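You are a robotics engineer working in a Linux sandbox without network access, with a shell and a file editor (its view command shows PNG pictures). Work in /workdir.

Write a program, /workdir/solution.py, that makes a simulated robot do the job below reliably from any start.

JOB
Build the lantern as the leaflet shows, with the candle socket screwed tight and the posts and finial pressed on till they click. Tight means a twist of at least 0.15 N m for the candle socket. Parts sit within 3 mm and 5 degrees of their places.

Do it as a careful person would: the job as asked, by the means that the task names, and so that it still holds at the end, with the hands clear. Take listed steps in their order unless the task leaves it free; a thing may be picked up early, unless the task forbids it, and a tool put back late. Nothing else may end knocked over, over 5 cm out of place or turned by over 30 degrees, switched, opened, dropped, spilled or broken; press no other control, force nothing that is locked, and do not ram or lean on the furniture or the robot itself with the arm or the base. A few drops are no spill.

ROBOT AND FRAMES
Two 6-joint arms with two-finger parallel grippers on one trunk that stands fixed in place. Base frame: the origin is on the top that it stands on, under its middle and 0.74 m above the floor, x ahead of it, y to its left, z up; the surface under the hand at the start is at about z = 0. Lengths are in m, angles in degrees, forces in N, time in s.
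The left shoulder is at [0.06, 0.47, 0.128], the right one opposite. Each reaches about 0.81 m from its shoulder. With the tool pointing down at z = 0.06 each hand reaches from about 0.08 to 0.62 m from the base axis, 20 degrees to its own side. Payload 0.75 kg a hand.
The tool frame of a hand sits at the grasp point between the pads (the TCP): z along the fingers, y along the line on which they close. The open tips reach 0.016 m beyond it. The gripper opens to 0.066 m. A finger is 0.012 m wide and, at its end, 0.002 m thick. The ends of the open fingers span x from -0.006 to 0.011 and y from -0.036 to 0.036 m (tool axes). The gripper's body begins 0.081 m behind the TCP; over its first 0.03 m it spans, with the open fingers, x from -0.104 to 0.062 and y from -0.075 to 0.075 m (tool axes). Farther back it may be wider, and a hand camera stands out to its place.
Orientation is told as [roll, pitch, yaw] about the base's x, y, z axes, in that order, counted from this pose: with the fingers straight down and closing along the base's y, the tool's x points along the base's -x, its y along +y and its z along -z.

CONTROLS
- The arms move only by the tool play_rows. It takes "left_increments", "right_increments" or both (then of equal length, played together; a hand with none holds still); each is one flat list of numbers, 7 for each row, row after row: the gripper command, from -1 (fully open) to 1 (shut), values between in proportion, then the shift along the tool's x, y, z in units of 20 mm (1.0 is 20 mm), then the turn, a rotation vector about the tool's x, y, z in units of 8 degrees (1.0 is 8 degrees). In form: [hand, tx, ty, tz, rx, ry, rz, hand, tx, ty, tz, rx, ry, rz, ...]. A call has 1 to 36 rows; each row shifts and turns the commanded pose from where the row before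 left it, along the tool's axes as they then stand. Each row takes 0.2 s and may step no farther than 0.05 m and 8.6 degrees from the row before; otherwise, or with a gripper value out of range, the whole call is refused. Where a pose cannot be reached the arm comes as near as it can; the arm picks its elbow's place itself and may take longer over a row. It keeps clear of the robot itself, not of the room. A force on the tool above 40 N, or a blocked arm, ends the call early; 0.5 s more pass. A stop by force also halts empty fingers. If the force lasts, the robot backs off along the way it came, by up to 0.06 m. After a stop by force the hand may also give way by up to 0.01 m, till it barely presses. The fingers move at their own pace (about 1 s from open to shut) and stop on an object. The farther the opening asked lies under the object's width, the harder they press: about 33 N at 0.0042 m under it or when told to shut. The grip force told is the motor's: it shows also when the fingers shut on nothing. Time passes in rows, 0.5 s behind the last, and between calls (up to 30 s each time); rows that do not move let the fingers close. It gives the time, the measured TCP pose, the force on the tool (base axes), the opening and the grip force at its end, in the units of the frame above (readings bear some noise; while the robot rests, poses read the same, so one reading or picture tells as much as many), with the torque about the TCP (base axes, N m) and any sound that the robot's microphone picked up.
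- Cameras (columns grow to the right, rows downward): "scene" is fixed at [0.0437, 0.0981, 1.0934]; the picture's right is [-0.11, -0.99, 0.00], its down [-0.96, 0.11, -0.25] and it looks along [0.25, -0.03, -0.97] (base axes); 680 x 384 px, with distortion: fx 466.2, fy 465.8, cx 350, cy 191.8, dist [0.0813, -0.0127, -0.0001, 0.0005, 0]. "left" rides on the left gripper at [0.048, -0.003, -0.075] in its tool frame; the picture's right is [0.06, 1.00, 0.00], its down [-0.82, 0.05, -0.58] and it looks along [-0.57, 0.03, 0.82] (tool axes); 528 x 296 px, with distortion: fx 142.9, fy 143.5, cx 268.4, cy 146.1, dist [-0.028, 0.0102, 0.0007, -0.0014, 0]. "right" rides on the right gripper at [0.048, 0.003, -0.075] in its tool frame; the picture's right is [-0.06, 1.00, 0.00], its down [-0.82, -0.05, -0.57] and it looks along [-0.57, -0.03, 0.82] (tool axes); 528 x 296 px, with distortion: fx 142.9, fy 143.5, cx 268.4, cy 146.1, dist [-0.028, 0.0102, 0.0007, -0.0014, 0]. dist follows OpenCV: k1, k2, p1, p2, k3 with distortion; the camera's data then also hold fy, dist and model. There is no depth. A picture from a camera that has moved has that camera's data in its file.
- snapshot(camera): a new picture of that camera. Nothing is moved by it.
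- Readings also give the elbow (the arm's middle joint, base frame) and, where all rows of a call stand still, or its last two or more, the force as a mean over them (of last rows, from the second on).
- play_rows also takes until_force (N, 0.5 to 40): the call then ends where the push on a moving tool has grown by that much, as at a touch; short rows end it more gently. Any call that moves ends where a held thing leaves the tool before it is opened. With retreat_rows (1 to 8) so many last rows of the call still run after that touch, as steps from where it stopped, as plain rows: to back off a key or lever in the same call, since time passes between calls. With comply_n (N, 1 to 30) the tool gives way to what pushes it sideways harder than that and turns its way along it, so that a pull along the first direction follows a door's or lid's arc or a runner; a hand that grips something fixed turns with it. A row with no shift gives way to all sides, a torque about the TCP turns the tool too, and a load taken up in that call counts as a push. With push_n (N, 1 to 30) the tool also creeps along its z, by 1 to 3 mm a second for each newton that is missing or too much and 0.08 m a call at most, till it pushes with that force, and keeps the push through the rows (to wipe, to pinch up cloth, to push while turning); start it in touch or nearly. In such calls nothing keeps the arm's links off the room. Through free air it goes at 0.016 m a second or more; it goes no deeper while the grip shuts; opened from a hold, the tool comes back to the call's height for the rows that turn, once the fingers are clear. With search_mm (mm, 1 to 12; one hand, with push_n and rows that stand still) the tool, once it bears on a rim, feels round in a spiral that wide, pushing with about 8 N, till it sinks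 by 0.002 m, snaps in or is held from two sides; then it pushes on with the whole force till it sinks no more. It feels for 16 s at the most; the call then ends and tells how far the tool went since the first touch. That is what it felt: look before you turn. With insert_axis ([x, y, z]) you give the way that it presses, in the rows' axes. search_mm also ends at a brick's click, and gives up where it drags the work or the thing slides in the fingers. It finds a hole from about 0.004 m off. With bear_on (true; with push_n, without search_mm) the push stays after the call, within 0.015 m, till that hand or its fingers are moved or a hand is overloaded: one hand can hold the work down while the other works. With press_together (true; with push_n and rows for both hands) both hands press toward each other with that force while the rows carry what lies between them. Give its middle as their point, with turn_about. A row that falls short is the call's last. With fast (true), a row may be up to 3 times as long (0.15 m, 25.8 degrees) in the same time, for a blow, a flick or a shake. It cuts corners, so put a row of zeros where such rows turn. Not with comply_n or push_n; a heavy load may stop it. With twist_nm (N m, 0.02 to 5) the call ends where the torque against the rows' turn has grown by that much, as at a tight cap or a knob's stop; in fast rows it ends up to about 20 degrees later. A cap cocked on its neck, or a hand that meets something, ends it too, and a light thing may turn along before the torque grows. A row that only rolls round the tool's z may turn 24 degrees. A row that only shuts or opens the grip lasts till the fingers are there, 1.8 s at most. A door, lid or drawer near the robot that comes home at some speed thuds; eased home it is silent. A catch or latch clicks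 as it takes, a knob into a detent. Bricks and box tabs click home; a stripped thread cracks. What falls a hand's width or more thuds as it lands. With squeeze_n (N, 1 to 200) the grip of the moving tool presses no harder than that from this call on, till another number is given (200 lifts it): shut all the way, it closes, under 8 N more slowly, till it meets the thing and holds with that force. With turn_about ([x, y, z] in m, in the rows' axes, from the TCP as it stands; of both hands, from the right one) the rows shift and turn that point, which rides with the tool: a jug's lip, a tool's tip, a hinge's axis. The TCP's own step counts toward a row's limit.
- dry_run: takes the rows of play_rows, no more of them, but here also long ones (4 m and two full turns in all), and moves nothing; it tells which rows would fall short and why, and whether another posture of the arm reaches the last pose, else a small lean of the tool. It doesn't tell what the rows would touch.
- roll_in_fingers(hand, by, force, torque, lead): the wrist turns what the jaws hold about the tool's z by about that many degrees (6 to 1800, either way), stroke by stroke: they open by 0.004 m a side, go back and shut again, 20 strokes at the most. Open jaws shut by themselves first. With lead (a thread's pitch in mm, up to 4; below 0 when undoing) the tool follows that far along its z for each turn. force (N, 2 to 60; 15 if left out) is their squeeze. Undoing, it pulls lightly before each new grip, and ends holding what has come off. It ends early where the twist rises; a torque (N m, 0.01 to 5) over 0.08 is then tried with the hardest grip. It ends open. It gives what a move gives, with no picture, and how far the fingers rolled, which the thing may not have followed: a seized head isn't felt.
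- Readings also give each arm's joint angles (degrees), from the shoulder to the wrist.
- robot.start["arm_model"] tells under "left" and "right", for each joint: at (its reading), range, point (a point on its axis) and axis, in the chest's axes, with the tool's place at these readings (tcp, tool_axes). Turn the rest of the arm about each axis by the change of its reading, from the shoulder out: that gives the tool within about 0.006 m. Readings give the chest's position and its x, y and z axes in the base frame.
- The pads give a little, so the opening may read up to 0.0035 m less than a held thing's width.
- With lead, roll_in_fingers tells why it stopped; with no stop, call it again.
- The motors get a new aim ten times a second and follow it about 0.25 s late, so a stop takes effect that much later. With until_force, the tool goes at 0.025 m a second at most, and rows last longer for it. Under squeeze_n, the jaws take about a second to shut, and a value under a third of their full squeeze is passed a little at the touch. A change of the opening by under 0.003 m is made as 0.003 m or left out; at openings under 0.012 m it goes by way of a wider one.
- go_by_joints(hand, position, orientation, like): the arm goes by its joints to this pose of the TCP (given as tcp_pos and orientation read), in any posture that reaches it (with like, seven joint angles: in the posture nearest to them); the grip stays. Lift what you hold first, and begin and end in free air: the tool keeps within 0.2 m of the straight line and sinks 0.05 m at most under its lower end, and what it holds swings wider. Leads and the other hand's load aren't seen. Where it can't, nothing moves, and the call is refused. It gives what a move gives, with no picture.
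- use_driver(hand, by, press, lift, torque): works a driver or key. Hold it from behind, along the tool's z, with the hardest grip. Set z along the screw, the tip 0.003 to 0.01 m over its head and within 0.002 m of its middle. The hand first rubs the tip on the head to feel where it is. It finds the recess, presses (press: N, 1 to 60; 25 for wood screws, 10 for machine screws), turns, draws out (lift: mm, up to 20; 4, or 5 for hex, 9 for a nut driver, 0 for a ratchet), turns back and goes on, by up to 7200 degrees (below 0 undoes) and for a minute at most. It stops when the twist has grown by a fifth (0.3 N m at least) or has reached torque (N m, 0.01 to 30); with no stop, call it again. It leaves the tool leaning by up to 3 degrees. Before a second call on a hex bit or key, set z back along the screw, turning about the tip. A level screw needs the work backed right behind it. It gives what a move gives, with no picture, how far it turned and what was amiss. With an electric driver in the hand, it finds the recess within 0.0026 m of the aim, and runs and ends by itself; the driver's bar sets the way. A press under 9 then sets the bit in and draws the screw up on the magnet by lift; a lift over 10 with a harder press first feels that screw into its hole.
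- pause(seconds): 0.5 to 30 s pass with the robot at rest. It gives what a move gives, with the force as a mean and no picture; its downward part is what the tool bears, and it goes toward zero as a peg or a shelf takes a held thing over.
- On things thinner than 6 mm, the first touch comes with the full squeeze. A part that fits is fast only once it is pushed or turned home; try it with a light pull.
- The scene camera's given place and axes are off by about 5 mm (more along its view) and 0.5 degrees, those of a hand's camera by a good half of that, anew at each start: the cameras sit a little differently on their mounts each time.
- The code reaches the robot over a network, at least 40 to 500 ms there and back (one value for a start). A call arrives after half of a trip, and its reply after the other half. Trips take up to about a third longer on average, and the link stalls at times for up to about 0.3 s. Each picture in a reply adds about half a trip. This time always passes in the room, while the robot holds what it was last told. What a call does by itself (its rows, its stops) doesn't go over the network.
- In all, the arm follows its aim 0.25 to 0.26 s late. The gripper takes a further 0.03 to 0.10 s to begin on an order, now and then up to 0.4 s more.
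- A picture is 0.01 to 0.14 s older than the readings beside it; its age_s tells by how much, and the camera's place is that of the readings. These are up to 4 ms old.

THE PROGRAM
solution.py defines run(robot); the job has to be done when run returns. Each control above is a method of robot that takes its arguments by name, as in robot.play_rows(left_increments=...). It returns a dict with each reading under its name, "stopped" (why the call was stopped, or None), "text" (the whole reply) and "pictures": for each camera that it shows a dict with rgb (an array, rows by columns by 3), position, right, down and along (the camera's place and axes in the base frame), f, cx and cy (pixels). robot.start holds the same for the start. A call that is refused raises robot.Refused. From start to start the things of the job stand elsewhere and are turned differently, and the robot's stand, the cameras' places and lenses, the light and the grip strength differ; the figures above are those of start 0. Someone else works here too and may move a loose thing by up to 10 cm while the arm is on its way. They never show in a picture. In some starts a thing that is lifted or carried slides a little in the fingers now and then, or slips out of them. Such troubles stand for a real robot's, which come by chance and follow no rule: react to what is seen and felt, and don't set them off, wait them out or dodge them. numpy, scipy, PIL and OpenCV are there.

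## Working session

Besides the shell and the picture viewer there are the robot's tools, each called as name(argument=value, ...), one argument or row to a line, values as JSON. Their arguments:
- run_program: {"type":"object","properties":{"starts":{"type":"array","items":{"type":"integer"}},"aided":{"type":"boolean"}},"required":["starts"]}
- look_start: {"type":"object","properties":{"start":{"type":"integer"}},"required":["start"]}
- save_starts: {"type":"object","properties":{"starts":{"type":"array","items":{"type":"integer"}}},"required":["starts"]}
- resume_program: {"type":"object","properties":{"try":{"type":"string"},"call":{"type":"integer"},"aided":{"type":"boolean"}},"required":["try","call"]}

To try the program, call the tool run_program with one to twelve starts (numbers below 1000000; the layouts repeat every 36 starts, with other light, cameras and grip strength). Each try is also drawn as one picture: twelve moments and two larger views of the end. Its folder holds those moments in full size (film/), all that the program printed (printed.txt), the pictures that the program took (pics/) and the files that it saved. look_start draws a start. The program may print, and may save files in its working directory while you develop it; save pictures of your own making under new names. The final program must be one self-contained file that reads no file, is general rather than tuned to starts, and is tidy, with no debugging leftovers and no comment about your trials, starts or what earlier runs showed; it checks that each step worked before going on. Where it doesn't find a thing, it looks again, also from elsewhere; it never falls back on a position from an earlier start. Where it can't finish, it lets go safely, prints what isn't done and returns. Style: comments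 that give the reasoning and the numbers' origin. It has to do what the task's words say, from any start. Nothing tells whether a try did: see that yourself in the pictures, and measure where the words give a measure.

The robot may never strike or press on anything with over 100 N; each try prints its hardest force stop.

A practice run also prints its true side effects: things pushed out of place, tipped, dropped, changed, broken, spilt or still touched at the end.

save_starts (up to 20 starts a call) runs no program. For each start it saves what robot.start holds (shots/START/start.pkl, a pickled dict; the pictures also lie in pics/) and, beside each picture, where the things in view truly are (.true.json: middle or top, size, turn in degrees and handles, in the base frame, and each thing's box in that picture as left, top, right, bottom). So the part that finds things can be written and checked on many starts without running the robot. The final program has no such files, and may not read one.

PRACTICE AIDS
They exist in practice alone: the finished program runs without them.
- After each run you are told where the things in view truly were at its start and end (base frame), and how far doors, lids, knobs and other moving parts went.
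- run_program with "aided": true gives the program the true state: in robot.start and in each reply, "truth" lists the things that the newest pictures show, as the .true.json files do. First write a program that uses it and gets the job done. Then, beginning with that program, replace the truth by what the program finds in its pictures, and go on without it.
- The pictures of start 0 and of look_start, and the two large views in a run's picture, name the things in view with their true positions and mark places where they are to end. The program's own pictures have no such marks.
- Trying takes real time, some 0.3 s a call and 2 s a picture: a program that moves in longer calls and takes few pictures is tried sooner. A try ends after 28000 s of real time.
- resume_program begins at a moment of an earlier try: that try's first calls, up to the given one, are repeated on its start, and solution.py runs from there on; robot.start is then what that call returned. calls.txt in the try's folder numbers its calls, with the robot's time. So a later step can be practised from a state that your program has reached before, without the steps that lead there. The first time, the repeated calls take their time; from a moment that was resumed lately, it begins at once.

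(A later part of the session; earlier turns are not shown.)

```bash
cd /workdir && cat src/10_kin.py src/20_shapes.py
```

```text
"""Builds the leaflet's lantern with two arms.

The parts are found by laying their outlines over the pictures. One Kalman filter holds the places
of all parts together with the errors of the arms' readings, so every picture also calibrates the
arm that took it. Each part is then taken with a grip that reaches both the part and its place
clear of everything else, lined up by eye, set down by feel, and checked.

Poses are 4 x 4 matrices. Lengths are in m and angles in radians unless a name says otherwise.
"""
import collections
import contextlib
import copy
import functools
import itertools

import cv2
import numpy as np
from scipy.spatial import ConvexHull
from scipy.spatial.transform import Rotation

MM = 0.001
DEG = np.pi / 180
UP = np.array([0.0, 0.0, 1.0])
HANDS = ("left", "right")
OTHER = {"left": "right", "right": "left"}


class Trouble(Exception):
    """A step did not work; the text says what was seen or felt."""


class NoWay(Trouble):
    """An arm cannot get to a pose; nothing has moved."""


class Missing(Trouble):
    """A thing is not where it was thought to be."""

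    def __init__(self, body, text="is not where it was"):
        super().__init__(f"the {body.name} {text}")
        self.body = body


# ---------------------------------------------------------------------------------- poses

def pose(position=(0, 0, 0), axes=None):
    result = np.eye(4)
    result[:3, 3] = position
    if axes is not None:
        result[:3, :3] = axes
    return result


def turn(axis, angle):
    """Rotation about axis 0, 1 or 2; an array of angles gives a stack of matrices."""
    angle = np.asarray(angle, float)
    i, j = (axis + 1) % 3, (axis + 2) % 3
    result = np.zeros(angle.shape + (3, 3))
    result[..., axis, axis] = 1
    result[..., i, i] = result[..., j, j] = np.cos(angle)
    result[..., j, i] = np.sin(angle)
    result[..., i, j] = -np.sin(angle)
    return result


def spin(vector):
    return Rotation.from_rotvec(vector).as_matrix()


def spin_of(axes):
    return Rotation.from_matrix(axes).as_rotvec()


def inverse(frame):
    return pose(-frame[:3, 3] @ frame[:3, :3], frame[:3, :3].T)


def carry(frame, points):
    return np.asarray(points) @ frame[:3, :3].T + frame[:3, 3]


def nudged(frame, twist):
    """The frame shifted by twist[:3] and turned about its own origin by twist[3:]."""
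    return pose(frame[:3, 3] + twist[:3], spin(twist[3:]) @ frame[:3, :3])


def raised(frames, height):
    result = np.array(frames)
    result[..., 2, 3] += height
    return result


def miss(frame, other):
    """Distance and angle between two poses."""
    return np.linalg.norm(frame[:3, 3] - other[:3, 3]), np.linalg.norm(spin_of(frame[:3, :3].T @ other[:3, :3]))


def lever(offset):
    """Turns the twist of a frame into that of a point fixed to it at this offset."""
    result = np.eye(6)
    result[:3, 3:] = np.cross(offset, np.eye(3))
    return result


def both(axes):
    return np.kron(np.eye(2), axes)


def unit(vector):
    return vector / (np.linalg.norm(vector, axis=-1, keepdims=True) + 1e-12)


def heading(vector):
    return np.arctan2(vector[1], vector[0])


def doubt(shift, tilt=0.0, yaw=0.0, rise=None):
    """A pose's uncertainty from mm across and up, and degrees of tilt and yaw."""
    return np.array([shift * MM] * 2 + [(shift if rise is None else rise) * MM] + [tilt * DEG] * 2 + [yaw * DEG])


def grid(area, step):
    """Points on the table at the middles of cells, about a step wide, that fill an area."""
    counts = np.ceil((area[1] - area[0]) / step - 1e-6).astype(int)
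    cells = (np.array(list(np.ndindex(*counts))) + 0.5) / counts
    return np.pad(area[0] + cells * (area[1] - area[0]), ((0, 0), (0, 1)))


# ---------------------------------------------------------------------------------- the arms

# The tool's axes at orientation [0, 0, 0]: fingers down, hand camera on the robot's side.
FINGERS_DOWN = np.diag([-1.0, 1.0, -1.0])
# Link lengths and joint ranges as robot.start["arm_model"] gives them; its third joint is fixed
# and left out. The two arms count their first, fourth and last joint in opposite senses.
SHOULDER = {"left": np.array([0.06, 0.47, 0.128]), "right": np.array([0.06, -0.47, 0.128])}
SENSE = {"left": -1.0, "right": 1.0}
UPPER_ARM = np.array([0.0596, 0.0, 0.300])
FOREARM, WRIST_TO_TCP = 0.300, 0.1997
# The ranges are narrowed by a few degrees, the size of the readings' error. A straight elbow
# (11 degrees) and a straight wrist (0) are kept away from, as rows cannot steer through them.
JOINT_LOW = np.array([-150, -95, 26, -165, 14, -170]) * DEG
JOINT_HIGH = np.array([150, 66, 168, 165, 121, 170]) * DEG


def links(hand, joints):
    """Poses of the upper arm, the forearm and the tool, for one row of joints or many."""
    q = np.moveaxis(np.asarray(joints), -1, 0)
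    sense = SENSE[hand]
    upper = turn(2, sense * q[0]) @ turn(1, q[1])
    fore = upper @ turn(1, q[2])
    tool = fore @ turn(2, sense * q[3]) @ turn(1, q[4]) @ turn(2, sense * q[5])
    elbow = SHOULDER[hand] + upper @ UPPER_ARM
    tcp = elbow + FOREARM * fore[..., 2] + WRIST_TO_TCP * tool[..., 2]
    frames = np.zeros((3,) + q.shape[1:] + (4, 4))
    frames[..., 3, 3] = 1
    for frame, axes, at in zip(frames, (upper, fore, tool), (SHOULDER[hand], elbow, tcp)):
        frame[..., :3, :3], frame[..., :3, 3] = axes, at
    return frames


def forward(hand, joints):
    return links(hand, joints)[2]


def jacobian(hand, joints):
    frames = forward(hand, joints + np.vstack([np.zeros(6), 1e-6 * np.eye(6)]))
    return np.hstack([frames[1:, :3, 3] - frames[0, :3, 3],
                      spin_of(frames[1:, :3, :3] @ frames[0, :3, :3].T)]).T / 1e-6


def solve(hand, tool):
    """Joints for one tool pose or many, elbow up and wrist bent down; ranges are not checked."""
    x, y, z = np.moveaxis(tool[..., :3, 3] - WRIST_TO_TCP * tool[..., :3, 2] - SHOULDER[hand], -1, 0)
    upper, kink = np.linalg.norm(UPPER_ARM), np.arctan2(UPPER_ARM[0], UPPER_ARM[2])
    bend = np.arccos(np.clip((x * x + y * y + z * z - upper**2 - FOREARM**2) / (2 * upper * FOREARM), -1, 1))
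    lean = np.arctan2(np.hypot(x, y), z) - np.arctan2(FOREARM * np.sin(bend), upper + FOREARM * np.cos(bend))
    rest = turn(1, -lean - bend) @ turn(2, -np.arctan2(y, x)) @ tool[..., :3, :3]
    sense = SENSE[hand]
    return np.stack([sense * np.arctan2(y, x), lean - kink, bend + kink,
                     sense * np.arctan2(rest[..., 1, 2], rest[..., 0, 2]), np.arccos(np.clip(rest[..., 2, 2], -1, 1)),
                     sense * np.arctan2(rest[..., 2, 1], -rest[..., 2, 0])], axis=-1)


def joint_room(joints):
    """How far the joint nearest to the end of its range is from it; below 0 is out of reach."""
    return np.minimum(joints - JOINT_LOW, JOINT_HIGH - joints).min(axis=-1)


def tool_axes(towards, lean):
    """Fingers leaning from straight down towards a heading. They close square to that heading,
    and the hand camera is on the side that they lean away from (for a lean below 0, on top)."""
    return turn(2, towards) @ turn(1, -lean) @ FINGERS_DOWN


# ---------------------------------------------------------------------------------- shapes

class Shape:
    """Convex pieces, each of one material. Sizes are given in mm."""

    def __init__(self, creases=False):
        self.creases = creases      # whether edges within one material show well enough to use
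        self.planes, self.materials, self.corners, self.radius = [], [], np.zeros((0, 3)), 0.0
        self.lines, self.rings, self.cones = [], [], []
        self.bulk = []              # (middle, half sizes) of what the arms have to keep clear of

    def piece(self, material, corners):
        corners = np.asarray(corners, float) * MM
        planes = ConvexHull(corners).equations
        self.planes.append(planes[np.unique(planes.round(5), axis=0, return_index=True)[1]])
        self.materials.append(MATERIALS.index(material))
        self.corners = np.vstack([self.corners, corners])
        self.radius = np.linalg.norm(self.corners, axis=1).max()
        return self

    def box(self, material, half, low, high, at=(0, 0), top=None):
        """A block, or with the half sizes of its top a stump of a pyramid."""
        signs = np.array([(1, 1), (-1, 1), (-1, -1), (1, -1)])
        foot = np.c_[signs * half + at, [low] * 4]
        head = np.c_[signs * (half if top is None else top) + at, [high] * 4]
        self.lines += list(zip(head * MM, np.roll(head, 1, 0) * MM))
        if high - low > 0.5:        # anything thinner is a mark on a face: a hole or a groove
            self.lines += list(zip(foot * MM, np.roll(foot, 1, 0) * MM)) + list(zip(foot * MM, head * MM))
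        return self.piece(material, np.vstack([foot, head]))

    def lathe(self, material, profile, at=(0, 0)):
        """A turned piece from (radius, height) pairs, bottom up."""
        around = np.arange(16) * np.pi / 8
        for (r0, z0), (r1, z1) in zip(profile, profile[1:]):
            if z1 > z0:
                self.piece(material, [(at[0] + r * np.cos(a), at[1] + r * np.sin(a), z)
                                      for r, z in ((r0, z0), (r1, z1)) for a in around])
            if z1 - z0 > 0.5:
                self.cones.append(np.array([*at, r0, z0, r1, z1]) * MM)
        flat = profile[-1][1] - profile[0][1] <= 0.5
        for r, z in profile[-1 if flat else 0:]:
            ring = np.array([*at, r, z]) * MM
            self.rings = [other for other in self.rings if np.abs(other - ring).max() > 0.2 * MM] + [ring]
        return self

    def bowl(self, material, section):
        """A hollow turned wall from its section: inner foot, inner rim, outer rim, outer foot."""
        for start in np.arange(16) * np.pi / 8:
            self.piece(material, [(1.01 * r * np.cos(a), 1.01 * r * np.sin(a), z)
                                  for r, z in section for a in (start, start + np.pi / 8)])
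        self.rings += [np.array([0, 0, r, z]) * MM for r, z in section[2:]]
        self.cones.append(np.array([0, 0, *section[3], *section[2]]) * MM)
        return self

    def fills(self, half, low, high, at=(0, 0)):
        """Room that the shape takes up: a block, or for a single half size a cylinder."""
        self.bulk.append((np.array([*at, (low + high) / 2]) * MM, np.append(half, (high - low) / 2) * MM))
        return self

    def padded(self, margin):
        self.bulk = [(middle, half + margin) for middle, half in self.bulk]
        return self

    def outline(self, eye, step):
        """Points about a step apart on all edges as seen from the eye, with their directions and
        the number of the line, or quarter of a ring, that each lies on."""
        lines = list(self.lines)
        for x, y, r0, z0, r1, z1 in self.cones:
            off = eye[:2] - (x, y)
            cosine = (r0 + (r1 - r0) * (eye[2] - z0) / (z1 - z0)) / (np.hypot(*off) + 1e-9)
            if abs(cosine) < 1:
                for a in heading(off) + np.arccos(cosine) * np.array([1, -1]):
                    lines.append([np.array([x + r * np.cos(a), y + r * np.sin(a), z])
                                  for r, z in ((r0, z0), (r1, z1))])
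        points, directions, numbers = [], [], []
        for a, b in lines:
            count = int(np.clip(np.linalg.norm(b - a) / step, 1, 40))
            points.append(a + (np.arange(count)[:, None] + 0.75) / (count + 0.5) * (b - a))
            directions.append(np.tile(unit(b - a), (count, 1)))
            numbers.append(np.full(count, 4 * len(numbers)))
        for x, y, r, z in self.rings:
            count = int(np.clip(2 * np.pi * r / step, 6, 90))
            a = np.arange(count) * 2 * np.pi / count
            points.append(np.c_[x + r * np.cos(a), y + r * np.sin(a), np.full(count, z)])
            directions.append(np.c_[-np.sin(a), np.cos(a), np.zeros(count)])
            numbers.append(4 * len(numbers) + np.arange(count) * 4 // count)
        return np.vstack(points), np.vstack(directions), np.concatenate(numbers)

    def cast(self, eye, rays, shrink=0.0):
        """Distance along each ray to the first piece (infinite for none), and its material."""
        depth, material = np.full(len(rays), np.inf), np.zeros(len(rays), int)
        for planes, kind in zip(self.planes, self.materials):
            height = planes[:, :3] @ eye + planes[:, 3] + shrink
            slope = rays @ planes[:, :3].T
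            crossing = -height / np.where(np.abs(slope) < 1e-9, 1e-9, slope)
            enter = np.where(slope < -1e-9, crossing, 0).max(axis=1)
            leave = np.where(slope < -1e-9, np.inf, crossing).min(axis=1)
            hit = (enter < leave) & (enter < depth)
            depth[hit], material[hit] = enter[hit], kind
        return depth, material


# How each material looks: mean and spread of log green, log red/green and log green/blue, with
# the table's own colour taken off. "robot" is never trusted as a backdrop.
PALETTE = {
    "table": ((0.00, 0.00, 0.00), (0.22, 0.03, 0.07)),
    "mahogany": ((-1.10, 0.47, 0.16), (0.30, 0.12, 0.14)),
    "hole": ((-2.30, 0.40, -0.05), (0.40, 0.22, 0.16)),
    "pine": ((-0.38, 0.22, 0.35), (0.32, 0.07, 0.11)),
    "groove": ((-1.30, 0.32, 0.44), (0.45, 0.11, 0.19)),
    "oak": ((-0.80, 0.31, 0.30), (0.55, 0.08, 0.13)),
    "brass": ((-0.70, 0.31, 0.76), (0.40, 0.09, 0.26)),
    "brass wall": ((-0.95, 0.36, 0.62), (0.55, 0.12, 0.33)),      # mirrors what is round it
    "tin": ((-0.20, 0.02, 0.00), (0.38, 0.06, 0.14)),
    "tin wall": ((-0.55, 0.04, 0.04), (0.35, 0.04, 0.09)),
    "wax": ((0.05, 0.00, -0.04), (0.25, 0.04, 0.09)),
    "red": ((-1.50, 1.30, 0.08), (0.42, 0.30, 0.13)),
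    "green": ((-0.60, -0.60, 0.62), (0.36, 0.22, 0.20)),
    "blue": ((-1.08, -0.30, -0.78), (0.28, 0.18, 0.18)),
    "yellow": ((-0.21, 0.17, 1.12), (0.24, 0.07, 0.26)),
    "red glass": ((-1.60, 1.03, 0.07), (0.75, 0.55, 0.16)),
    "green glass": ((-0.80, -0.10, 0.36), (0.50, 0.26, 0.28)),
    "blue glass": ((-1.25, 0.00, -0.48), (0.58, 0.20, 0.35)),
    "yellow glass": ((-0.55, 0.34, 1.09), (0.20, 0.09, 0.48)),
    "shelf": ((-0.70, 0.38, 0.65), (0.45, 0.08, 0.20)),
    "paper": ((0.05, -0.01, -0.14), (0.20, 0.03, 0.05)),
    "finger": ((-1.60, 0.00, -0.10), (0.35, 0.10, 0.15)),
    "print": ((-0.87, 0.15, 0.24), (0.45, 0.25, 0.16)),
    "robot": ((0.00, 0.00, 0.00), (9.00, 9.00, 9.00)),
}
MATERIALS = list(PALETTE)
MEANS, SPREADS = np.array(list(PALETTE.values())).transpose(1, 0, 2)
MOTLEY = ("print", "red glass", "green glass", "blue glass", "yellow glass")

# The parts, measured in the hand cameras' pictures. Each stands upright on its origin, as it does
# in the lantern, except that a post's origin is at its shoulder, over the tenon.
BASE_TOP, POST_OFFSET = 36 * MM, 55 * MM
CORNERS = ((1, 1), (-1, 1), (-1, -1), (1, -1))


def base_shape(step=18, top=36, stud=2.9, tip=49.4, half=78, hole=7.6, at=55):
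    shape = Shape().box("mahogany", half, step, top).box("print", 84, 0, step - 3).box("mahogany", 84, step - 3, step)
    for x, y in CORNERS:
        shape.box("hole", hole, top, top + 0.05, at=(at * x, at * y))
    return shape.lathe("brass", [(stud, top), (stud, tip), (1.5, 52)]).fills((84, 84), 0, 36).fills(3, 36, 52)


def dish_shape(foot=24.1, rim=27.7, high=11, wall=1.3, floor=1.8, inner=22.9, hole=3.6):
    shape = Shape(creases=True).lathe("tin", [(inner, floor - 0.4), (inner, floor)])
    shape.bowl("tin wall", [(inner, floor), (rim - wall, high), (rim, high), (foot, 0)])
    return shape.lathe("table", [(hole, floor), (hole, floor + 0.05)]).fills(27.5, 0, 12)


def socket_shape(stem=8.9, neck=14.2, shoulder=18.9, cup=14.4, high=38.5, bore=10.7):
    shape = Shape().lathe("brass wall", [(stem, 0), (stem, neck), (cup, shoulder), (cup, high - 0.1)])
    shape.lathe("brass", [(cup, high - 0.1), (cup, high)]).lathe("groove", [(bore, high), (bore, high + 0.05)])
    return shape.fills(14.3, 18, 39).fills(9, 0, 18)


def candle_shape(radius=9.8, high=57):
    return Shape(creases=True).lathe("wax", [(radius, 0), (radius, high)]).fills(10, 0, 61)


def post_shape(half=11.5, high=130.1, peg=4.2, tip=141.7, groove=2.6):
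    shape = Shape(creases=True).box("pine", half, 0, high).box("pine", 6.5, -14, 0)
    shape.box("groove", (half + 0.05, groove), 0.1, high - 8).box("groove", (groove, half + 0.05), 0.1, high - 8)
    # The grooves run out into funnels, so their ends show no edge.
    shape.lines = [(a, b) for a, b in shape.lines if a[2] != b[2] or a[2] not in (0.1 * MM, (high - 8) * MM)]
    return shape.lathe("pine", [(peg, high), (peg, high + 5), (1.5, tip)]).fills((11.5, 11.5), 0, 130).fills(5, -14, 141)


def pane_shape(colour, half=47.8, thick=1.95, high=127.8, border=10.8):
    shape = Shape().box(colour + " glass", (half - border, 0.6), border, high - border)
    for side in (1, -1):
        shape.box(colour, (border / 2, thick), 0, high, at=(side * (half - border / 2), 0))
    shape.box(colour, (half - border, thick), 0, border).box(colour, (half - border, thick), high - border, high)
    return shape.fills((48, 2), 0, 128)


def frame_shape(outer=71.8, inner=40.2, high=12.8, hole=5.4):
    shape = Shape()
    middle, bar = (outer + inner) / 2, (outer - inner) / 2
    for side in (1, -1):
        for half, at in (((outer, bar), (0, side * middle)), ((bar, inner), (side * middle, 0))):
            shape.box("mahogany", half, 0, high, at).fills(half, 0, high, at)
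    for x, y in CORNERS:
        shape.lathe("hole", [(hole, high), (hole, high + 0.05)], at=(55 * x, 55 * y))
    return shape


def roof_shape(eaves=66, low=12, ridge=16, high=48, chimney=15.9, cap=67.5, pin=3.7, lip=38):
    shape = Shape(creases=True).box("tin", eaves, low, high, top=ridge).box("tin", lip, 0, low)
    shape.lathe("tin", [(chimney, high), (chimney, cap)]).lathe("brass", [(pin, cap), (pin, 75), (1.2, 79)])
    for half, bottom in ((66, 12), (53, 21), (41, 30), (28, 39)):
        shape.fills((half, half), bottom, bottom + 9)
    return shape.fills((lip, lip), 0, 12).fills(16, 48, 68).fills(4, 68, 79)


def finial_shape(collar=10.7, neck=12, belly=13.8, waist=19.4, upper=10.7, shoulder=29.1, crown=2, high=34):
    profile = [(collar, 0), (collar, neck), (belly, waist), (upper, shoulder), (crown, high)]
    return Shape().lathe("red", profile).fills(14, 0, 34)


def holder_shape(long=108, wide=24.3, step=6, high=24):
    return Shape().box("oak", (108, 30), 0, step).box("oak", (long, wide), step, high).fills((108, 30), 0, 24)


def rack_shape(step=8, high=34, cheek=6.0, half=39):
    shape = Shape().box("oak", (40, 90), 0, step)
    for slot, side in itertools.product(PANE_SLOTS, (1, -1)):
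        shape.box("oak", (half, cheek / 2), step, high, at=(0, slot / MM + side * (2.5 + cheek / 2)))
    return shape.fills((40, 90), 0, 34)


def shelves_shape(gap=260, wide=421, deep=215, high=115, slab=14):
    """The two shelves at the back of the table; the origin lies midway between their fronts."""
    shape = Shape().fills((20, 900), 0, 900, at=(deep + 30, 0))     # the wall behind them
    for side in (1, -1):
        at = (deep / 2, side * (gap + wide / 2))
        shape.box("shelf", (deep / 2, wide / 2), high - slab, high, at).fills((deep / 2, wide / 2), 0, high, at)
        for y in np.linspace(gap + 7, gap + wide - 7, 4):
            shape.box("shelf", (deep / 2 - 2, 6), 0, high - slab, at=(deep / 2, side * y))
        shape.fills((45, 140), high, high + 85, at=(105, side * (gap + 280)))   # their tins
    return shape


def leaflet_shape(half=210, high=305):
    return Shape().box("paper", (1, half), 0, high).fills((30, half), 0, high, at=(28, 0))


# Where the posts stand along their holder's x and the panes along their rack's y.
POST_SLOTS = np.array([-84, -28, 28, 84]) * MM
PANE_SLOTS = np.array([-69, -23, 23, 69]) * MM


def finger_shape(width, tip=16, near=8.3, far=-1.5, root=-28, flare=7.6, slope=25, side=19.8):
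    """The two fingers' sharp edges in the tool frame, which show where the hand camera sits."""
    shape = Shape()
    for s in (1, -1):
        def at(x, y, z):
            return np.array([x, s * (width / MM / 2 + y), z])
        a, b, c, d = at(near, 0, tip), at(far, 0, tip), at(root, flare, -55), at(side, slope, -40)
        shape.piece("finger", [a, b, c, d, at(near, 1.5, tip), at(far, 1.5, tip), at(root, slope, -55)])
        shape.lines += [(a * MM, b * MM), (b * MM, (b + 0.85 * (c - b)) * MM),
                        (at(near, 1.5, tip) * MM, (0.4 * at(near, 1.5, tip) + 0.6 * d) * MM)]
    return shape


ARM_GAP = 12 * MM       # extra room round an arm: between two arms the errors of both add up


@functools.lru_cache(None)
def hand_shape(width):
    """What the hand hides, with a millimetre or two to spare."""
    shape = Shape()
    for s in (1, -1):
        for sections in (((17.5, -5.5, 7, -0.7, 4), (-40, -25, 20, -0.7, 27), (-58, -33, 22, -0.7, 28)),
                         ((-38, -30, 22, 2, 27), (-47, -33, 29.5, 2, 27.5), (-57, -33, 29.5, 2, 27.5),
                          (-80, -33, 20, 2, 28))):
            shape.piece("robot", [(x, s * (width / MM / 2 + y), z) for z, x0, x1, y0, y1 in sections
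                                  for x in (x0, x1) for y in (y0, y1)])
    for half, low, high, x in (((28, 80), -98, -74, -6), ((44, 44), -225, -95, 0), ((40, 30), -138, -88, -80)):
        shape.box("robot", half, low, high, at=(x, 0)).fills(half, low, high, at=(x, 0))
    reach = width / MM / 2
    shape.fills((14, reach + 14), -15, 17).fills((30, reach + 27), -75, -15)
    return shape.fills((22, 14), -110, -66, at=(42, 0)).padded(ARM_GAP)


def limb_shapes():
    """Upper arm and forearm, each in its own frame, stout enough to cover their motors."""
    upper, fore = Shape(), Shape()
    for limb, half, low, high, x in ((upper, (35, 55), -30, 320, 0), (upper, (60, 55), 260, 345, 35),
                                     (fore, (35, 55), -30, 90, 0), (fore, (30, 30), 90, 210, 0),
                                     (fore, (40, 45), 200, 335, 0)):
        limb.box("robot", half, low, high, at=(x, 0)).fills(half, low, high, at=(x, 0))
    return upper.padded(ARM_GAP), fore.padded(ARM_GAP)


def stand_shape():
    """The arms' feet, the pole between them with its head, and the wall on the right, in the base frame."""
    shape = Shape().lathe("robot", [(58, 0), (58, 30), (40, 90)]).fills(58, 0, 90)
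    shape.piece("robot", [(x + dx, y, z) for x, z in ((0, 60), (-165, 565)) for dx in (-22, 22) for y in (-20, 20)])
    for y in (470, -470):
        shape.lathe("robot", [(105, 0), (105, 15), (70, 15), (60, 130)], at=(60, y))
        shape.box("robot", (60, 45), 0, 50, at=(-60, y)).fills(105, 0, 15, at=(60, y)).fills(68, 0, 150, at=(60, y))
    shape.box("robot", (38, 52), 660, 720, at=(-115, 0)).box("robot", (22, 20), 550, 740, at=(-160, 0))
    for z in range(90, 600, 85):
        shape.fills((38, 22), z, z + 85, at=((18 - z) / 3.06, 0))
    return shape.fills((70, 55), 600, 750, at=(-130, 0)).fills((900, 20), 0, 900, at=(0, -790))
```

```bash
cd /workdir && cat src/70_job.py
```

```text
# ---------------------------------------------------------------------------------- the job

TRIES = 5               # for each step
SEATED = 4.5 * MM       # a part that stops shorter than this has landed on a rim: the least stroke is 12 mm
AWKWARD = 6             # a plan's cost from which a change of grip on the table is weighed
# Where lining up by eye has failed twice, the places round the aim are tried, in mm.
DODGES = ((0, 0), (0, 0), (1.5, 0), (-1.5, 0), (0, 1.5), (0, -1.5))
TWIST = 0.2             # N m beyond the wrist's friction; the task asks for 0.15


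def tipped(degrees, height, middle=0):
    """A part's pose when tipped over about a point of its axis, so many mm up, that lies at a height."""
    return pose((0, 0, height * MM), turn(1, degrees * DEG)) @ pose((0, 0, -middle * MM))


class Job:
    def __init__(self, robot):
        self.world = world = World(robot.start)
        upright, square, anyhow = (np.eye(4), 0), (np.eye(4), 90 * DEG), 360 * DEG
        self.base = world.add("base", base_shape(), square)
        self.dish = world.add("dish", dish_shape(), upright, turned=True, wobble=1.5)
        self.socket = world.add("socket", socket_shape(), (tipped(90, 14.4, 19), anyhow), upright,
                                (tipped(180, 38.5), 0), turned=True)
        self.candle = world.add("candle", candle_shape(), upright, (tipped(90, 9.8, 28), anyhow), turned=True)
        self.frame = world.add("frame", frame_shape(), square, wobble=1.5)
        self.roof = world.add("roof", roof_shape(), square, turned=True, wobble=0.7)
        self.finial = world.add("finial", finial_shape(), (tipped(82, 13, 17), anyhow), upright, turned=True, wobble=1.5)
        self.holder = world.add("holder", holder_shape(), (np.eye(4), 180 * DEG), rough=1)
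        self.rack = world.add("rack", rack_shape(), (np.eye(4), anyhow), rough=1)
        self.shelves = world.add("shelves", shelves_shape(), upright, rough=FURNITURE)
        self.leaflet = world.add("leaflet", leaflet_shape(), (tipped(30, 0), 0), rough=FURNITURE)
        self.posts = [world.add(f"post {count + 1}", post_shape(), (tipped(90, 11.6, 65), anyhow), slender=True)
                      for count in range(4)]
        self.panes = {colour: world.add(colour + " pane", pane_shape(colour), slender=True) for colour in PANES}
        # Both lean a little in their slots, and may stand off their middles.
        for post, slot in zip(self.posts, POST_SLOTS):
            world.put(post, pose((slot, 0, 24 * MM)), doubt(0.6, 0.5, 1, 0.3), self.holder)
        for pane, slot in zip(self.panes.values(), PANE_SLOTS):
            world.put(pane, pose((0, slot, 8 * MM)), doubt(1, 1, 0.5, 0.3) * (1.5, 0.6, 1, 1.3, 0.2, 1), self.rack)
        self.arms = Arms(robot, world)
        self.eyes = Eyes(robot, world, self.arms, [self.base, self.rack, self.holder, self.frame, self.roof,
                                                   self.finial, self.socket, self.dish, self.candle])
        self.held = None        # the handling and the grip of the part that is in a hand
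        self.ends = []          # where that part came from and where it goes, as (carrier, pose) pairs
        self.trusted = set()    # things that seemed gone in this step, and were then found in their places
        self.sides = {}         # each pane's place

    # ------------------------------------------------------------------------------ taking

    def expect(self, body, shares):
        """Raises Missing if a thing should have shown in some views and did not."""
        shares = [share for share in shares if share is not None]
        if shares and not seen(max(shares)) and body not in self.trusted:
            raise Missing(body)

    def holds(self, hand, how):
        """The pads give by up to 3.5 mm, but less on something thin."""
        return max(how.width - 4.5 * MM, 0.35 * how.width) < self.world.width[hand] < how.width + 2 * MM

    def approach(self, part, how, hand, grip):
        """Brings the open fingers round a part."""
        world, arms, eyes = self.world, self.arms, self.eyes
        arms.opening[hand] = how.opening
        arms.travel(hand, raised(world.pose(part) @ grip, STANDOFF), world.pose(part) @ grip)
        axis = world.pose(part)[:3, 2]
        shares = eyes.look(hand, self.base, part.root, part, anew=part if axis[2] < 0.5 else None)
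        self.expect(part.root, [shares.get(part.root), shares.get(part)])
        if axis @ world.pose(part)[:3, 2] < np.cos(15 * DEG):
            raise Trouble(f"the {part.name} lies otherwise than it seemed")
        arms.settle(hand, raised(world.pose(part) @ grip, STANDOFF), 1.5 * MM)
        if arms.sink(hand, world.pose(part) @ grip, 8 * MM) > 6 * MM:
            raise Missing(part, "does not let the fingers down round it")
        eyes.look(hand, part)

    def take(self, part, how, plan):
        world, arms, hand, stand = self.world, self.arms, plan.hand, part.root
        self.approach(part, how, hand, plan.grip)
        arms.grip(hand, 0, squeeze_n=how.squeeze)
        if not self.holds(hand, how):
            raise Missing(part, f"is not between the fingers, which shut to {world.width[hand] / MM:.0f} mm")
        self.held, self.ends = (how, plan.grip), [(part.parent, part.local)]
        world.clasp(part, hand, plan.grip)
        arms.rise(hand, how.lift)
        if stand is not part:
            world.loosen(stand, 2 * stand.give)     # it may have been dragged along a little

    # ------------------------------------------------------------------------------ placing

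    def watch(self, part, stops):
        """Has the idle hand look at the foot of a held part. The holding hand's camera judges
        distance poorly, so a view across its own is best."""
        world, idle = self.world, OTHER[part.parent]
        marks = load_balls(part.shape, stops[1] @ part.local)[:, :3]
        marks = marks[marks[:, 2] < marks[:, 2].min() + 0.04]
        _, tool = lookout(world, idle, marks, stops, heading(stops[0][:3, 1]) + np.pi / 2)
        if tool is not None and miss(world.pose(idle), tool)[0] > 12 * MM:
            self.arms.opening[idle] = OPEN
            with contextlib.suppress(NoWay):
                self.arms.visit(idle, tool)

    def cameras(self, part, hand, carrier):
        """Who looks at a part being placed. From aside, the dish mirrors too much to be measured."""
        return [hand] if carrier is None or part is self.dish else [OTHER[hand], hand]

    def inspect(self, part, hand, carrier, jump=4):
        """Looks at a part and at what it goes on; tells how well each matched in each view."""
        root = carrier.root if carrier else self.base
        views = [self.eyes.look(camera, root, carrier, part, jump=jump) for camera in self.cameras(part, hand, carrier)]
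        if carrier:
            self.expect(root, [view.get(body) for view in views for body in (root, carrier)])
        return [view[part] for view in views if view[part] is not None]

    def line_up(self, part, how, carrier, place):
        """Brings a held part to just over its place, by eye. Returns the tool's pose as a function of
        the part's height over that place."""
        world, arms, hand = self.world, self.arms, part.parent

        def tool(height):
            return raised(world.pose(carrier) @ place, height) @ inverse(part.local)

        arms.travel(hand, tool(how.stroke + HOVER), tool(0))
        if len(self.cameras(part, hand, carrier)) > 1:
            self.watch(part, [tool(0), tool(how.stroke), tool(STANDOFF)])
        world.loosen(part, part.give)
        if not seen((self.inspect(part, hand, carrier) or [1])[0]):
            self.inspect(part, hand, carrier, jump=10)      # it may have slid a long way
        arms.settle(hand, tool(how.stroke + 4 * MM), 2 * MM, part.local[:3, 3])
        if carrier:
            self.inspect(part, hand, carrier)
            arms.settle(hand, tool(how.stroke + 4 * MM), 0.9 * MM, part.local[:3, 3])
        return tool

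    def astray(self, part, carrier, place):
        """How far a part is from a place: at its middle, or in height at any corner."""
        off = carry(self.world.pose(part), part.shape.corners) - carry(self.world.pose(carrier) @ place, part.shape.corners)
        return max(np.linalg.norm(off.mean(axis=0)), np.abs(off[:, 2]).max())

    def set_down(self, part, how, carrier, place):
        """Lowers a held part into its place. The arm is soft and stops at a touch, so a part that
        lands on a rim does no harm and is lined up anew."""
        world, arms, hand = self.world, self.arms, part.parent
        self.ends.append((carrier, place))
        for dodge in DODGES:
            tool = self.line_up(part, how, carrier, pose(np.append(dodge, 0) * MM) @ place)
            short = arms.sink(hand, tool(-2 * MM), 3 * MM if how.stroke < 0.03 else 5 * MM) - 2 * MM
            if not self.holds(hand, how):
                raise Trouble(f"the {part.name} has slipped out")
            if carrier is None and short < 2 * SEATED:
                return
            # The touch may have shifted both; only a look tells whether it is down all round.
            world.loosen(part, part.give)
            world.loosen(self.base, 1.5 * self.base.give)
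            if short < SEATED:
                self.inspect(part, hand, carrier)
                short = self.astray(part, carrier, place) - 1.5 * MM
                if short < SEATED:
                    return
            arms.rise(hand, tool(how.stroke + HOVER)[2, 3] - world.pose(hand)[2, 3])
        raise Trouble(f"the {part.name} stays {short / MM:.0f} mm from its place")

    def click(self, part):
        """Presses a held part straight down, harder and harder, until it is heard to click."""
        world, arms, hand = self.world, self.arms, part.parent
        clicked = any(arms.press(hand, world.pose(part)[:3, 3], force).get("heard") for force in (10, 15, 20, 25, 30))
        arms.press(hand, np.zeros(3), 0)
        if not clicked:
            raise Trouble(f"the {part.name} does not click")

    def let_go(self, part, carrier, place):
        world, arms, hand, how = self.world, self.arms, part.parent, self.held[0]
        world.put(part, place, doubt(1, 1, 1) if carrier else doubt(3, 0.05, 3, 0.3), carrier)
        arms.grip(hand, how.opening)
        self.held = None
        arms.rise(hand, STANDOFF)

    def put_back(self, part):
        """Returns a held part to where it came from, or at least lets go of it on something."""
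        world, hand, how, (carrier, place) = self.world, part.parent, self.held[0], self.ends[0]
        try:
            self.set_down(part, how._replace(stroke=0.7 * how.lift), carrier, place)
        except Trouble:
            if not self.holds(hand, how):
                raise
            self.arms.sink(hand, raised(world.pose(hand), -world.pose(part)[2, 3] - 0.02), 5 * MM)
            carrier, place = None, world.pose(part)
        self.let_go(part, carrier, place)

    # ------------------------------------------------------------------------------ carrying

    def relay(self, part, how, goals, direct):
        """Sets a part down on the table, turned or stood up, if that makes its way easier than the
        direct one. Tells whether it did."""
        stations = [(station, period) for spot in free_spots(self.world, part) for rest, period in part.rests[:2]
                    for _, station in turned(pose(spot) @ rest, np.arange(0, period - 1e-6, 30 * DEG) if period else [0])]
        if not stations:
            return False
        onward = choose(self.world, part, how, goals, [station for station, _ in stations])
        ends = [end for plan, (station, period) in zip(onward, stations) if plan.hand
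                for end in turned(station, np.arange(0, 6.28, period) if period else ALL_ROUND, plan.cost + 3)]
        plan = choose(self.world, part, how._replace(stroke=5 * MM), ends)[0] if ends else direct
        if plan.cost >= direct.cost:
            return False
        self.take(part, how, plan)
        self.set_down(part, how._replace(stroke=5 * MM), None, ends[plan.goal][1])
        self.let_go(part, None, ends[plan.goal][1])
        self.expect(part, [self.eyes.look(plan.hand, self.base, part)[part]])
        return True

    def bring(self, part, how, carrier, places):
        """Takes a part and lowers it into the easiest of its (cost, pose) places; returns that pose."""
        world = self.world

        def goals():
            return [(cost, world.pose(carrier) @ place) for cost, place in places]

        if part.parent not in HANDS:
            self.eyes.check_table()
            plan = choose(world, part, how, goals())[0]
            if plan.cost > AWKWARD and self.relay(part, how, goals(), plan):
                plan = choose(world, part, how, goals())[0]
            if plan.hand is None:
                raise Trouble(f"no grip takes the {part.name} to its place")
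            self.take(part, how, plan)
        self.eyes.check_table()
        costs = placing(world, part.parent, part, how, self.held[1][None], goals())[:, 0]
        if not np.isfinite(costs.min()):
            self.put_back(part)
            raise Trouble(f"the {part.name} can no longer be placed with that grip")
        self.set_down(part, how, carrier, places[costs.argmin()][1])
        return places[costs.argmin()][1]

    def sits(self, part, carrier, places):
        return part.parent is carrier and min(self.astray(part, carrier, place) for _, place in places) < SEATED

    def fit(self, part, how, carrier, places):
        """Puts a part in its place, lets go, and looks whether it stays there."""
        if not self.sits(part, carrier, places):
            place = self.bring(part, how, carrier, places)
            hand = part.parent
            self.let_go(part, carrier, place)
            self.expect(part, self.inspect(part, hand, carrier))
            if not self.sits(part, carrier, places):
                raise Trouble(f"the {part.name} sits {self.astray(part, carrier, place) / MM:.0f} mm off its place")

    def press_on(self, part, how, carrier, places):
        """Fits a part that clicks. The click shows that it is home, and from then on it cannot move."""
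        place = self.bring(part, how, carrier, places)
        self.click(part)
        part.fast = True
        self.let_go(part, carrier, place)
        self.world.put(part, place, np.zeros(6), carrier)
        self.world.loosen(self.base, self.base.give)

    # ------------------------------------------------------------------------------ the steps

    def sweep(self):
        """The hand that can turn the socket farthest in one stroke, its first grip, and that angle."""
        world, strokes = self.world, []
        for hand in HANDS:
            costs = taking(world, hand, SCREWING, [world.pose(self.socket)])[0]
            rolls = SENSE[hand] * np.array([world.joints_for(hand, world.pose(self.socket) @ grip)[5] for _, grip in SCREWING.grips])
            order = np.argsort(rolls)
            for first, steps in itertools.product(range(len(order)), range(3, 16)):
                if first + steps < len(order):
                    strokes.append((costs[order[first:first + steps + 1]].max() + 24 / steps, hand, order[first], steps))
        cost, hand, first, steps = min(strokes)
        if not np.isfinite(cost):
            raise Trouble("there is no room to turn the socket")
        return hand, SCREWING.grips[first][1], steps * ALL_ROUND[1]

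    def screw(self):
        """Turns the socket clockwise, stroke by stroke, until it resists a fast twist and then a slow one."""
        world, arms = self.world, self.arms
        hand, grip, stroke = self.sweep()
        arms.park(OTHER[hand])
        self.approach(self.socket, SCREWING, hand, grip)
        first, turns = world.joints[hand][5], 0
        while turns < 6:        # twice what the thread has
            arms.grip(hand, 0, squeeze_n=SCREWING.squeeze)
            if not self.holds(hand, SCREWING):
                raise Missing(self.socket, "is not between the fingers")
            tight = (arms.roll(hand, stroke, 7 * DEG, twist_nm=TWIST)["stopped"]
                     and arms.roll(hand, 14 * DEG, 2 * DEG, twist_nm=TWIST)["stopped"])
            turns += abs(world.joints[hand][5] - first) / (360 * DEG)
            if not self.holds(hand, SCREWING):
                raise Missing(self.socket, "has left the fingers")
            arms.grip(hand, SCREWING.opening)
            if tight:
                arms.rise(hand, STANDOFF)
                return
            arms.free(arms.roll(hand, SENSE[hand] * (first - arms.aim[hand][5]), 20 * DEG))
        raise Trouble("the socket turns without getting tight")

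    def fit_socket(self):
        self.fit(self.socket, SOCKET, self.base, turned(SOCKET_START, ALL_ROUND))
        self.screw()
        self.socket.fast = True
        self.world.put(self.socket, SOCKET_PLACE, np.zeros(6), self.base)
        self.world.loosen(self.base, 2 * self.base.give)

    def fit_post(self):
        """The hole that is hardest to reach goes first, as each post takes some room from the next."""
        world, base = self.world, self.world.pose(self.base)
        holes = [hole for hole in POST_PLACES if all(miss(post.local, hole)[0] > 0.01 for post in self.posts if post.fast)]
        loose = [post for post in self.posts if not post.fast]
        loose = [post for post in loose if post.parent is not self.holder] or loose
        hardest, post = holes[0], loose[0]
        if post.parent not in HANDS:
            costs = np.array([[choose(world, post, POST, turned(base @ hole, SQUARE))[0].cost for post in loose] for hole in holes])
            row = np.minimum(costs.min(axis=1), 20).argmax()
            hardest, post = holes[row], loose[costs[row].argmin()]
        self.press_on(post, POST, self.base, sum((turned(hole, SQUARE, 0 if hole is hardest else 6) for hole in holes), []))

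    def pane_cost(self, colour, place):
        goals = turned(self.world.pose(self.base) @ place, SQUARE[::2])
        return min(choose(self.world, self.panes[colour], PANE, goals)[0].cost, 30)

    def fit_panes(self, pair):
        """The base is alike on all sides, so the red pane may go on whichever suits the arms best; a
        tie goes to the one that faces the robot. The leaflet leaves the order within a pair free."""
        if not self.sides:
            costs = {colour: [self.pane_cost(colour, place) for place in PANE_PLACES] for colour in PANES}
            front = min(range(4), key=lambda side: 10 * (self.world.pose(self.base) @ PANE_PLACES[side])[0, 3] + sum(
                costs[colour][(side + count) % 4] for count, colour in enumerate(PANES_ROUND)))
            self.sides = {colour: PANE_PLACES[(front + count) % 4] for count, colour in enumerate(PANES_ROUND)}
        if all(self.panes[colour].parent is self.rack for colour in pair):
            first, second = (self.pane_cost(colour, self.sides[colour]) for colour in pair)
            pair = pair[::-1] if first > second + 4 else pair
        for colour in sorted(pair, key=lambda colour: self.panes[colour].parent is self.rack):
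            self.fit(self.panes[colour], PANE, self.base, turned(self.sides[colour], SQUARE[::2]))

    def steps(self):
        """The leaflet's steps, in its order."""
        do = functools.partial
        return [("finding the parts", do(self.eyes.survey, self.base, self.leaflet, self.shelves)),
                ("the drip dish", do(self.fit, self.dish, DISH, self.base, turned(DISH_PLACE, ALL_ROUND))),
                ("the socket, screwed tight", self.fit_socket),
                ("the candle", do(self.fit, self.candle, CANDLE, self.socket, turned(CANDLE_PLACE, ALL_ROUND))),
                *[(f"the {nth} post", self.fit_post) for nth in ("first", "second", "third", "fourth")],
                ("the green and blue panes", do(self.fit_panes, PANES[:2])),
                ("the red and yellow panes", do(self.fit_panes, PANES[2:])),
                ("the top frame", do(self.fit, self.frame, FRAME, self.base, turned(FRAME_PLACE, SQUARE))),
                ("the roof", do(self.fit, self.roof, ROOF, self.frame, turned(ROOF_PLACE, SQUARE))),
                ("the finial", do(self.press_on, self.finial, FINIAL, self.roof, turned(FINIAL_PLACE, ALL_ROUND)))]

    # ------------------------------------------------------------------------------ trouble

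    def free_hands(self):
        """Gets both hands up and clear, with their load if they still have it. Returns a part that
        one has lost; it is taken to have fallen straight down, until a look tells better."""
        world, arms, lost = self.world, self.arms, None
        for hand in HANDS:
            part = world.load(hand)
            if part and not self.holds(hand, self.held[0]):
                under = world.pose(part)[:3, 3] * (1, 1, 0)
                world.put(part, pose(under) @ (part.rests[0][0] if part.rests else np.eye(4)), doubt(5, 0.05, 5, 0.3))
                for carrier, place in self.ends:
                    if np.linalg.norm((world.pose(carrier) @ place)[:2, 3] - under[:2]) < 0.01:
                        world.put(part, place, doubt(1, 0.05, 1, 0.3), carrier)
                lost, self.held = part, None
            if not world.load(hand) and arms.opening[hand] == 0:
                arms.grip(hand, min(world.width[hand] + 14 * MM, OPEN))
            arms.withdraw(hand)
        return lost

    def recover(self, trouble, regrip):
        missing = self.free_hands() or getattr(trouble, "body", None)
        self.eyes.check_table()
        if missing:
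            before = self.world.pose(missing) if missing.known else None
            self.eyes.find(missing)
            if before is not None and miss(before, self.world.pose(missing))[0] < 8 * MM:
                self.trusted.add(missing)
        elif regrip and self.held:
            self.put_back(self.world.load("left") or self.world.load("right"))

    def attempt(self, step):
        """Tries a step a few times; after every second failure a held part is gripped anew."""
        trouble, self.trusted = None, set()
        for count in range(TRIES):
            try:
                if trouble:
                    self.recover(trouble, regrip=count % 2 == 0)
                step()
                return True
            except Trouble as latest:
                trouble = latest
                print(f"  {trouble}")
        return False

    def finish(self):
        """Leaves nothing in the hands, and the hands clear of the work."""
        with contextlib.suppress(Trouble):
            self.free_hands()
            if self.held:
                self.put_back(self.world.load("left") or self.world.load("right"))
        for hand in HANDS:
            with contextlib.suppress(Trouble):
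                self.arms.park(hand)


def run(robot):
    job = Job(robot)
    steps = job.steps()
    while steps and job.attempt(steps[0][1]):
        print("Done:", steps.pop(0)[0])
    job.finish()
    print("Not done: " + "; ".join(name for name, _ in steps) if steps else "The lantern is built.")
```

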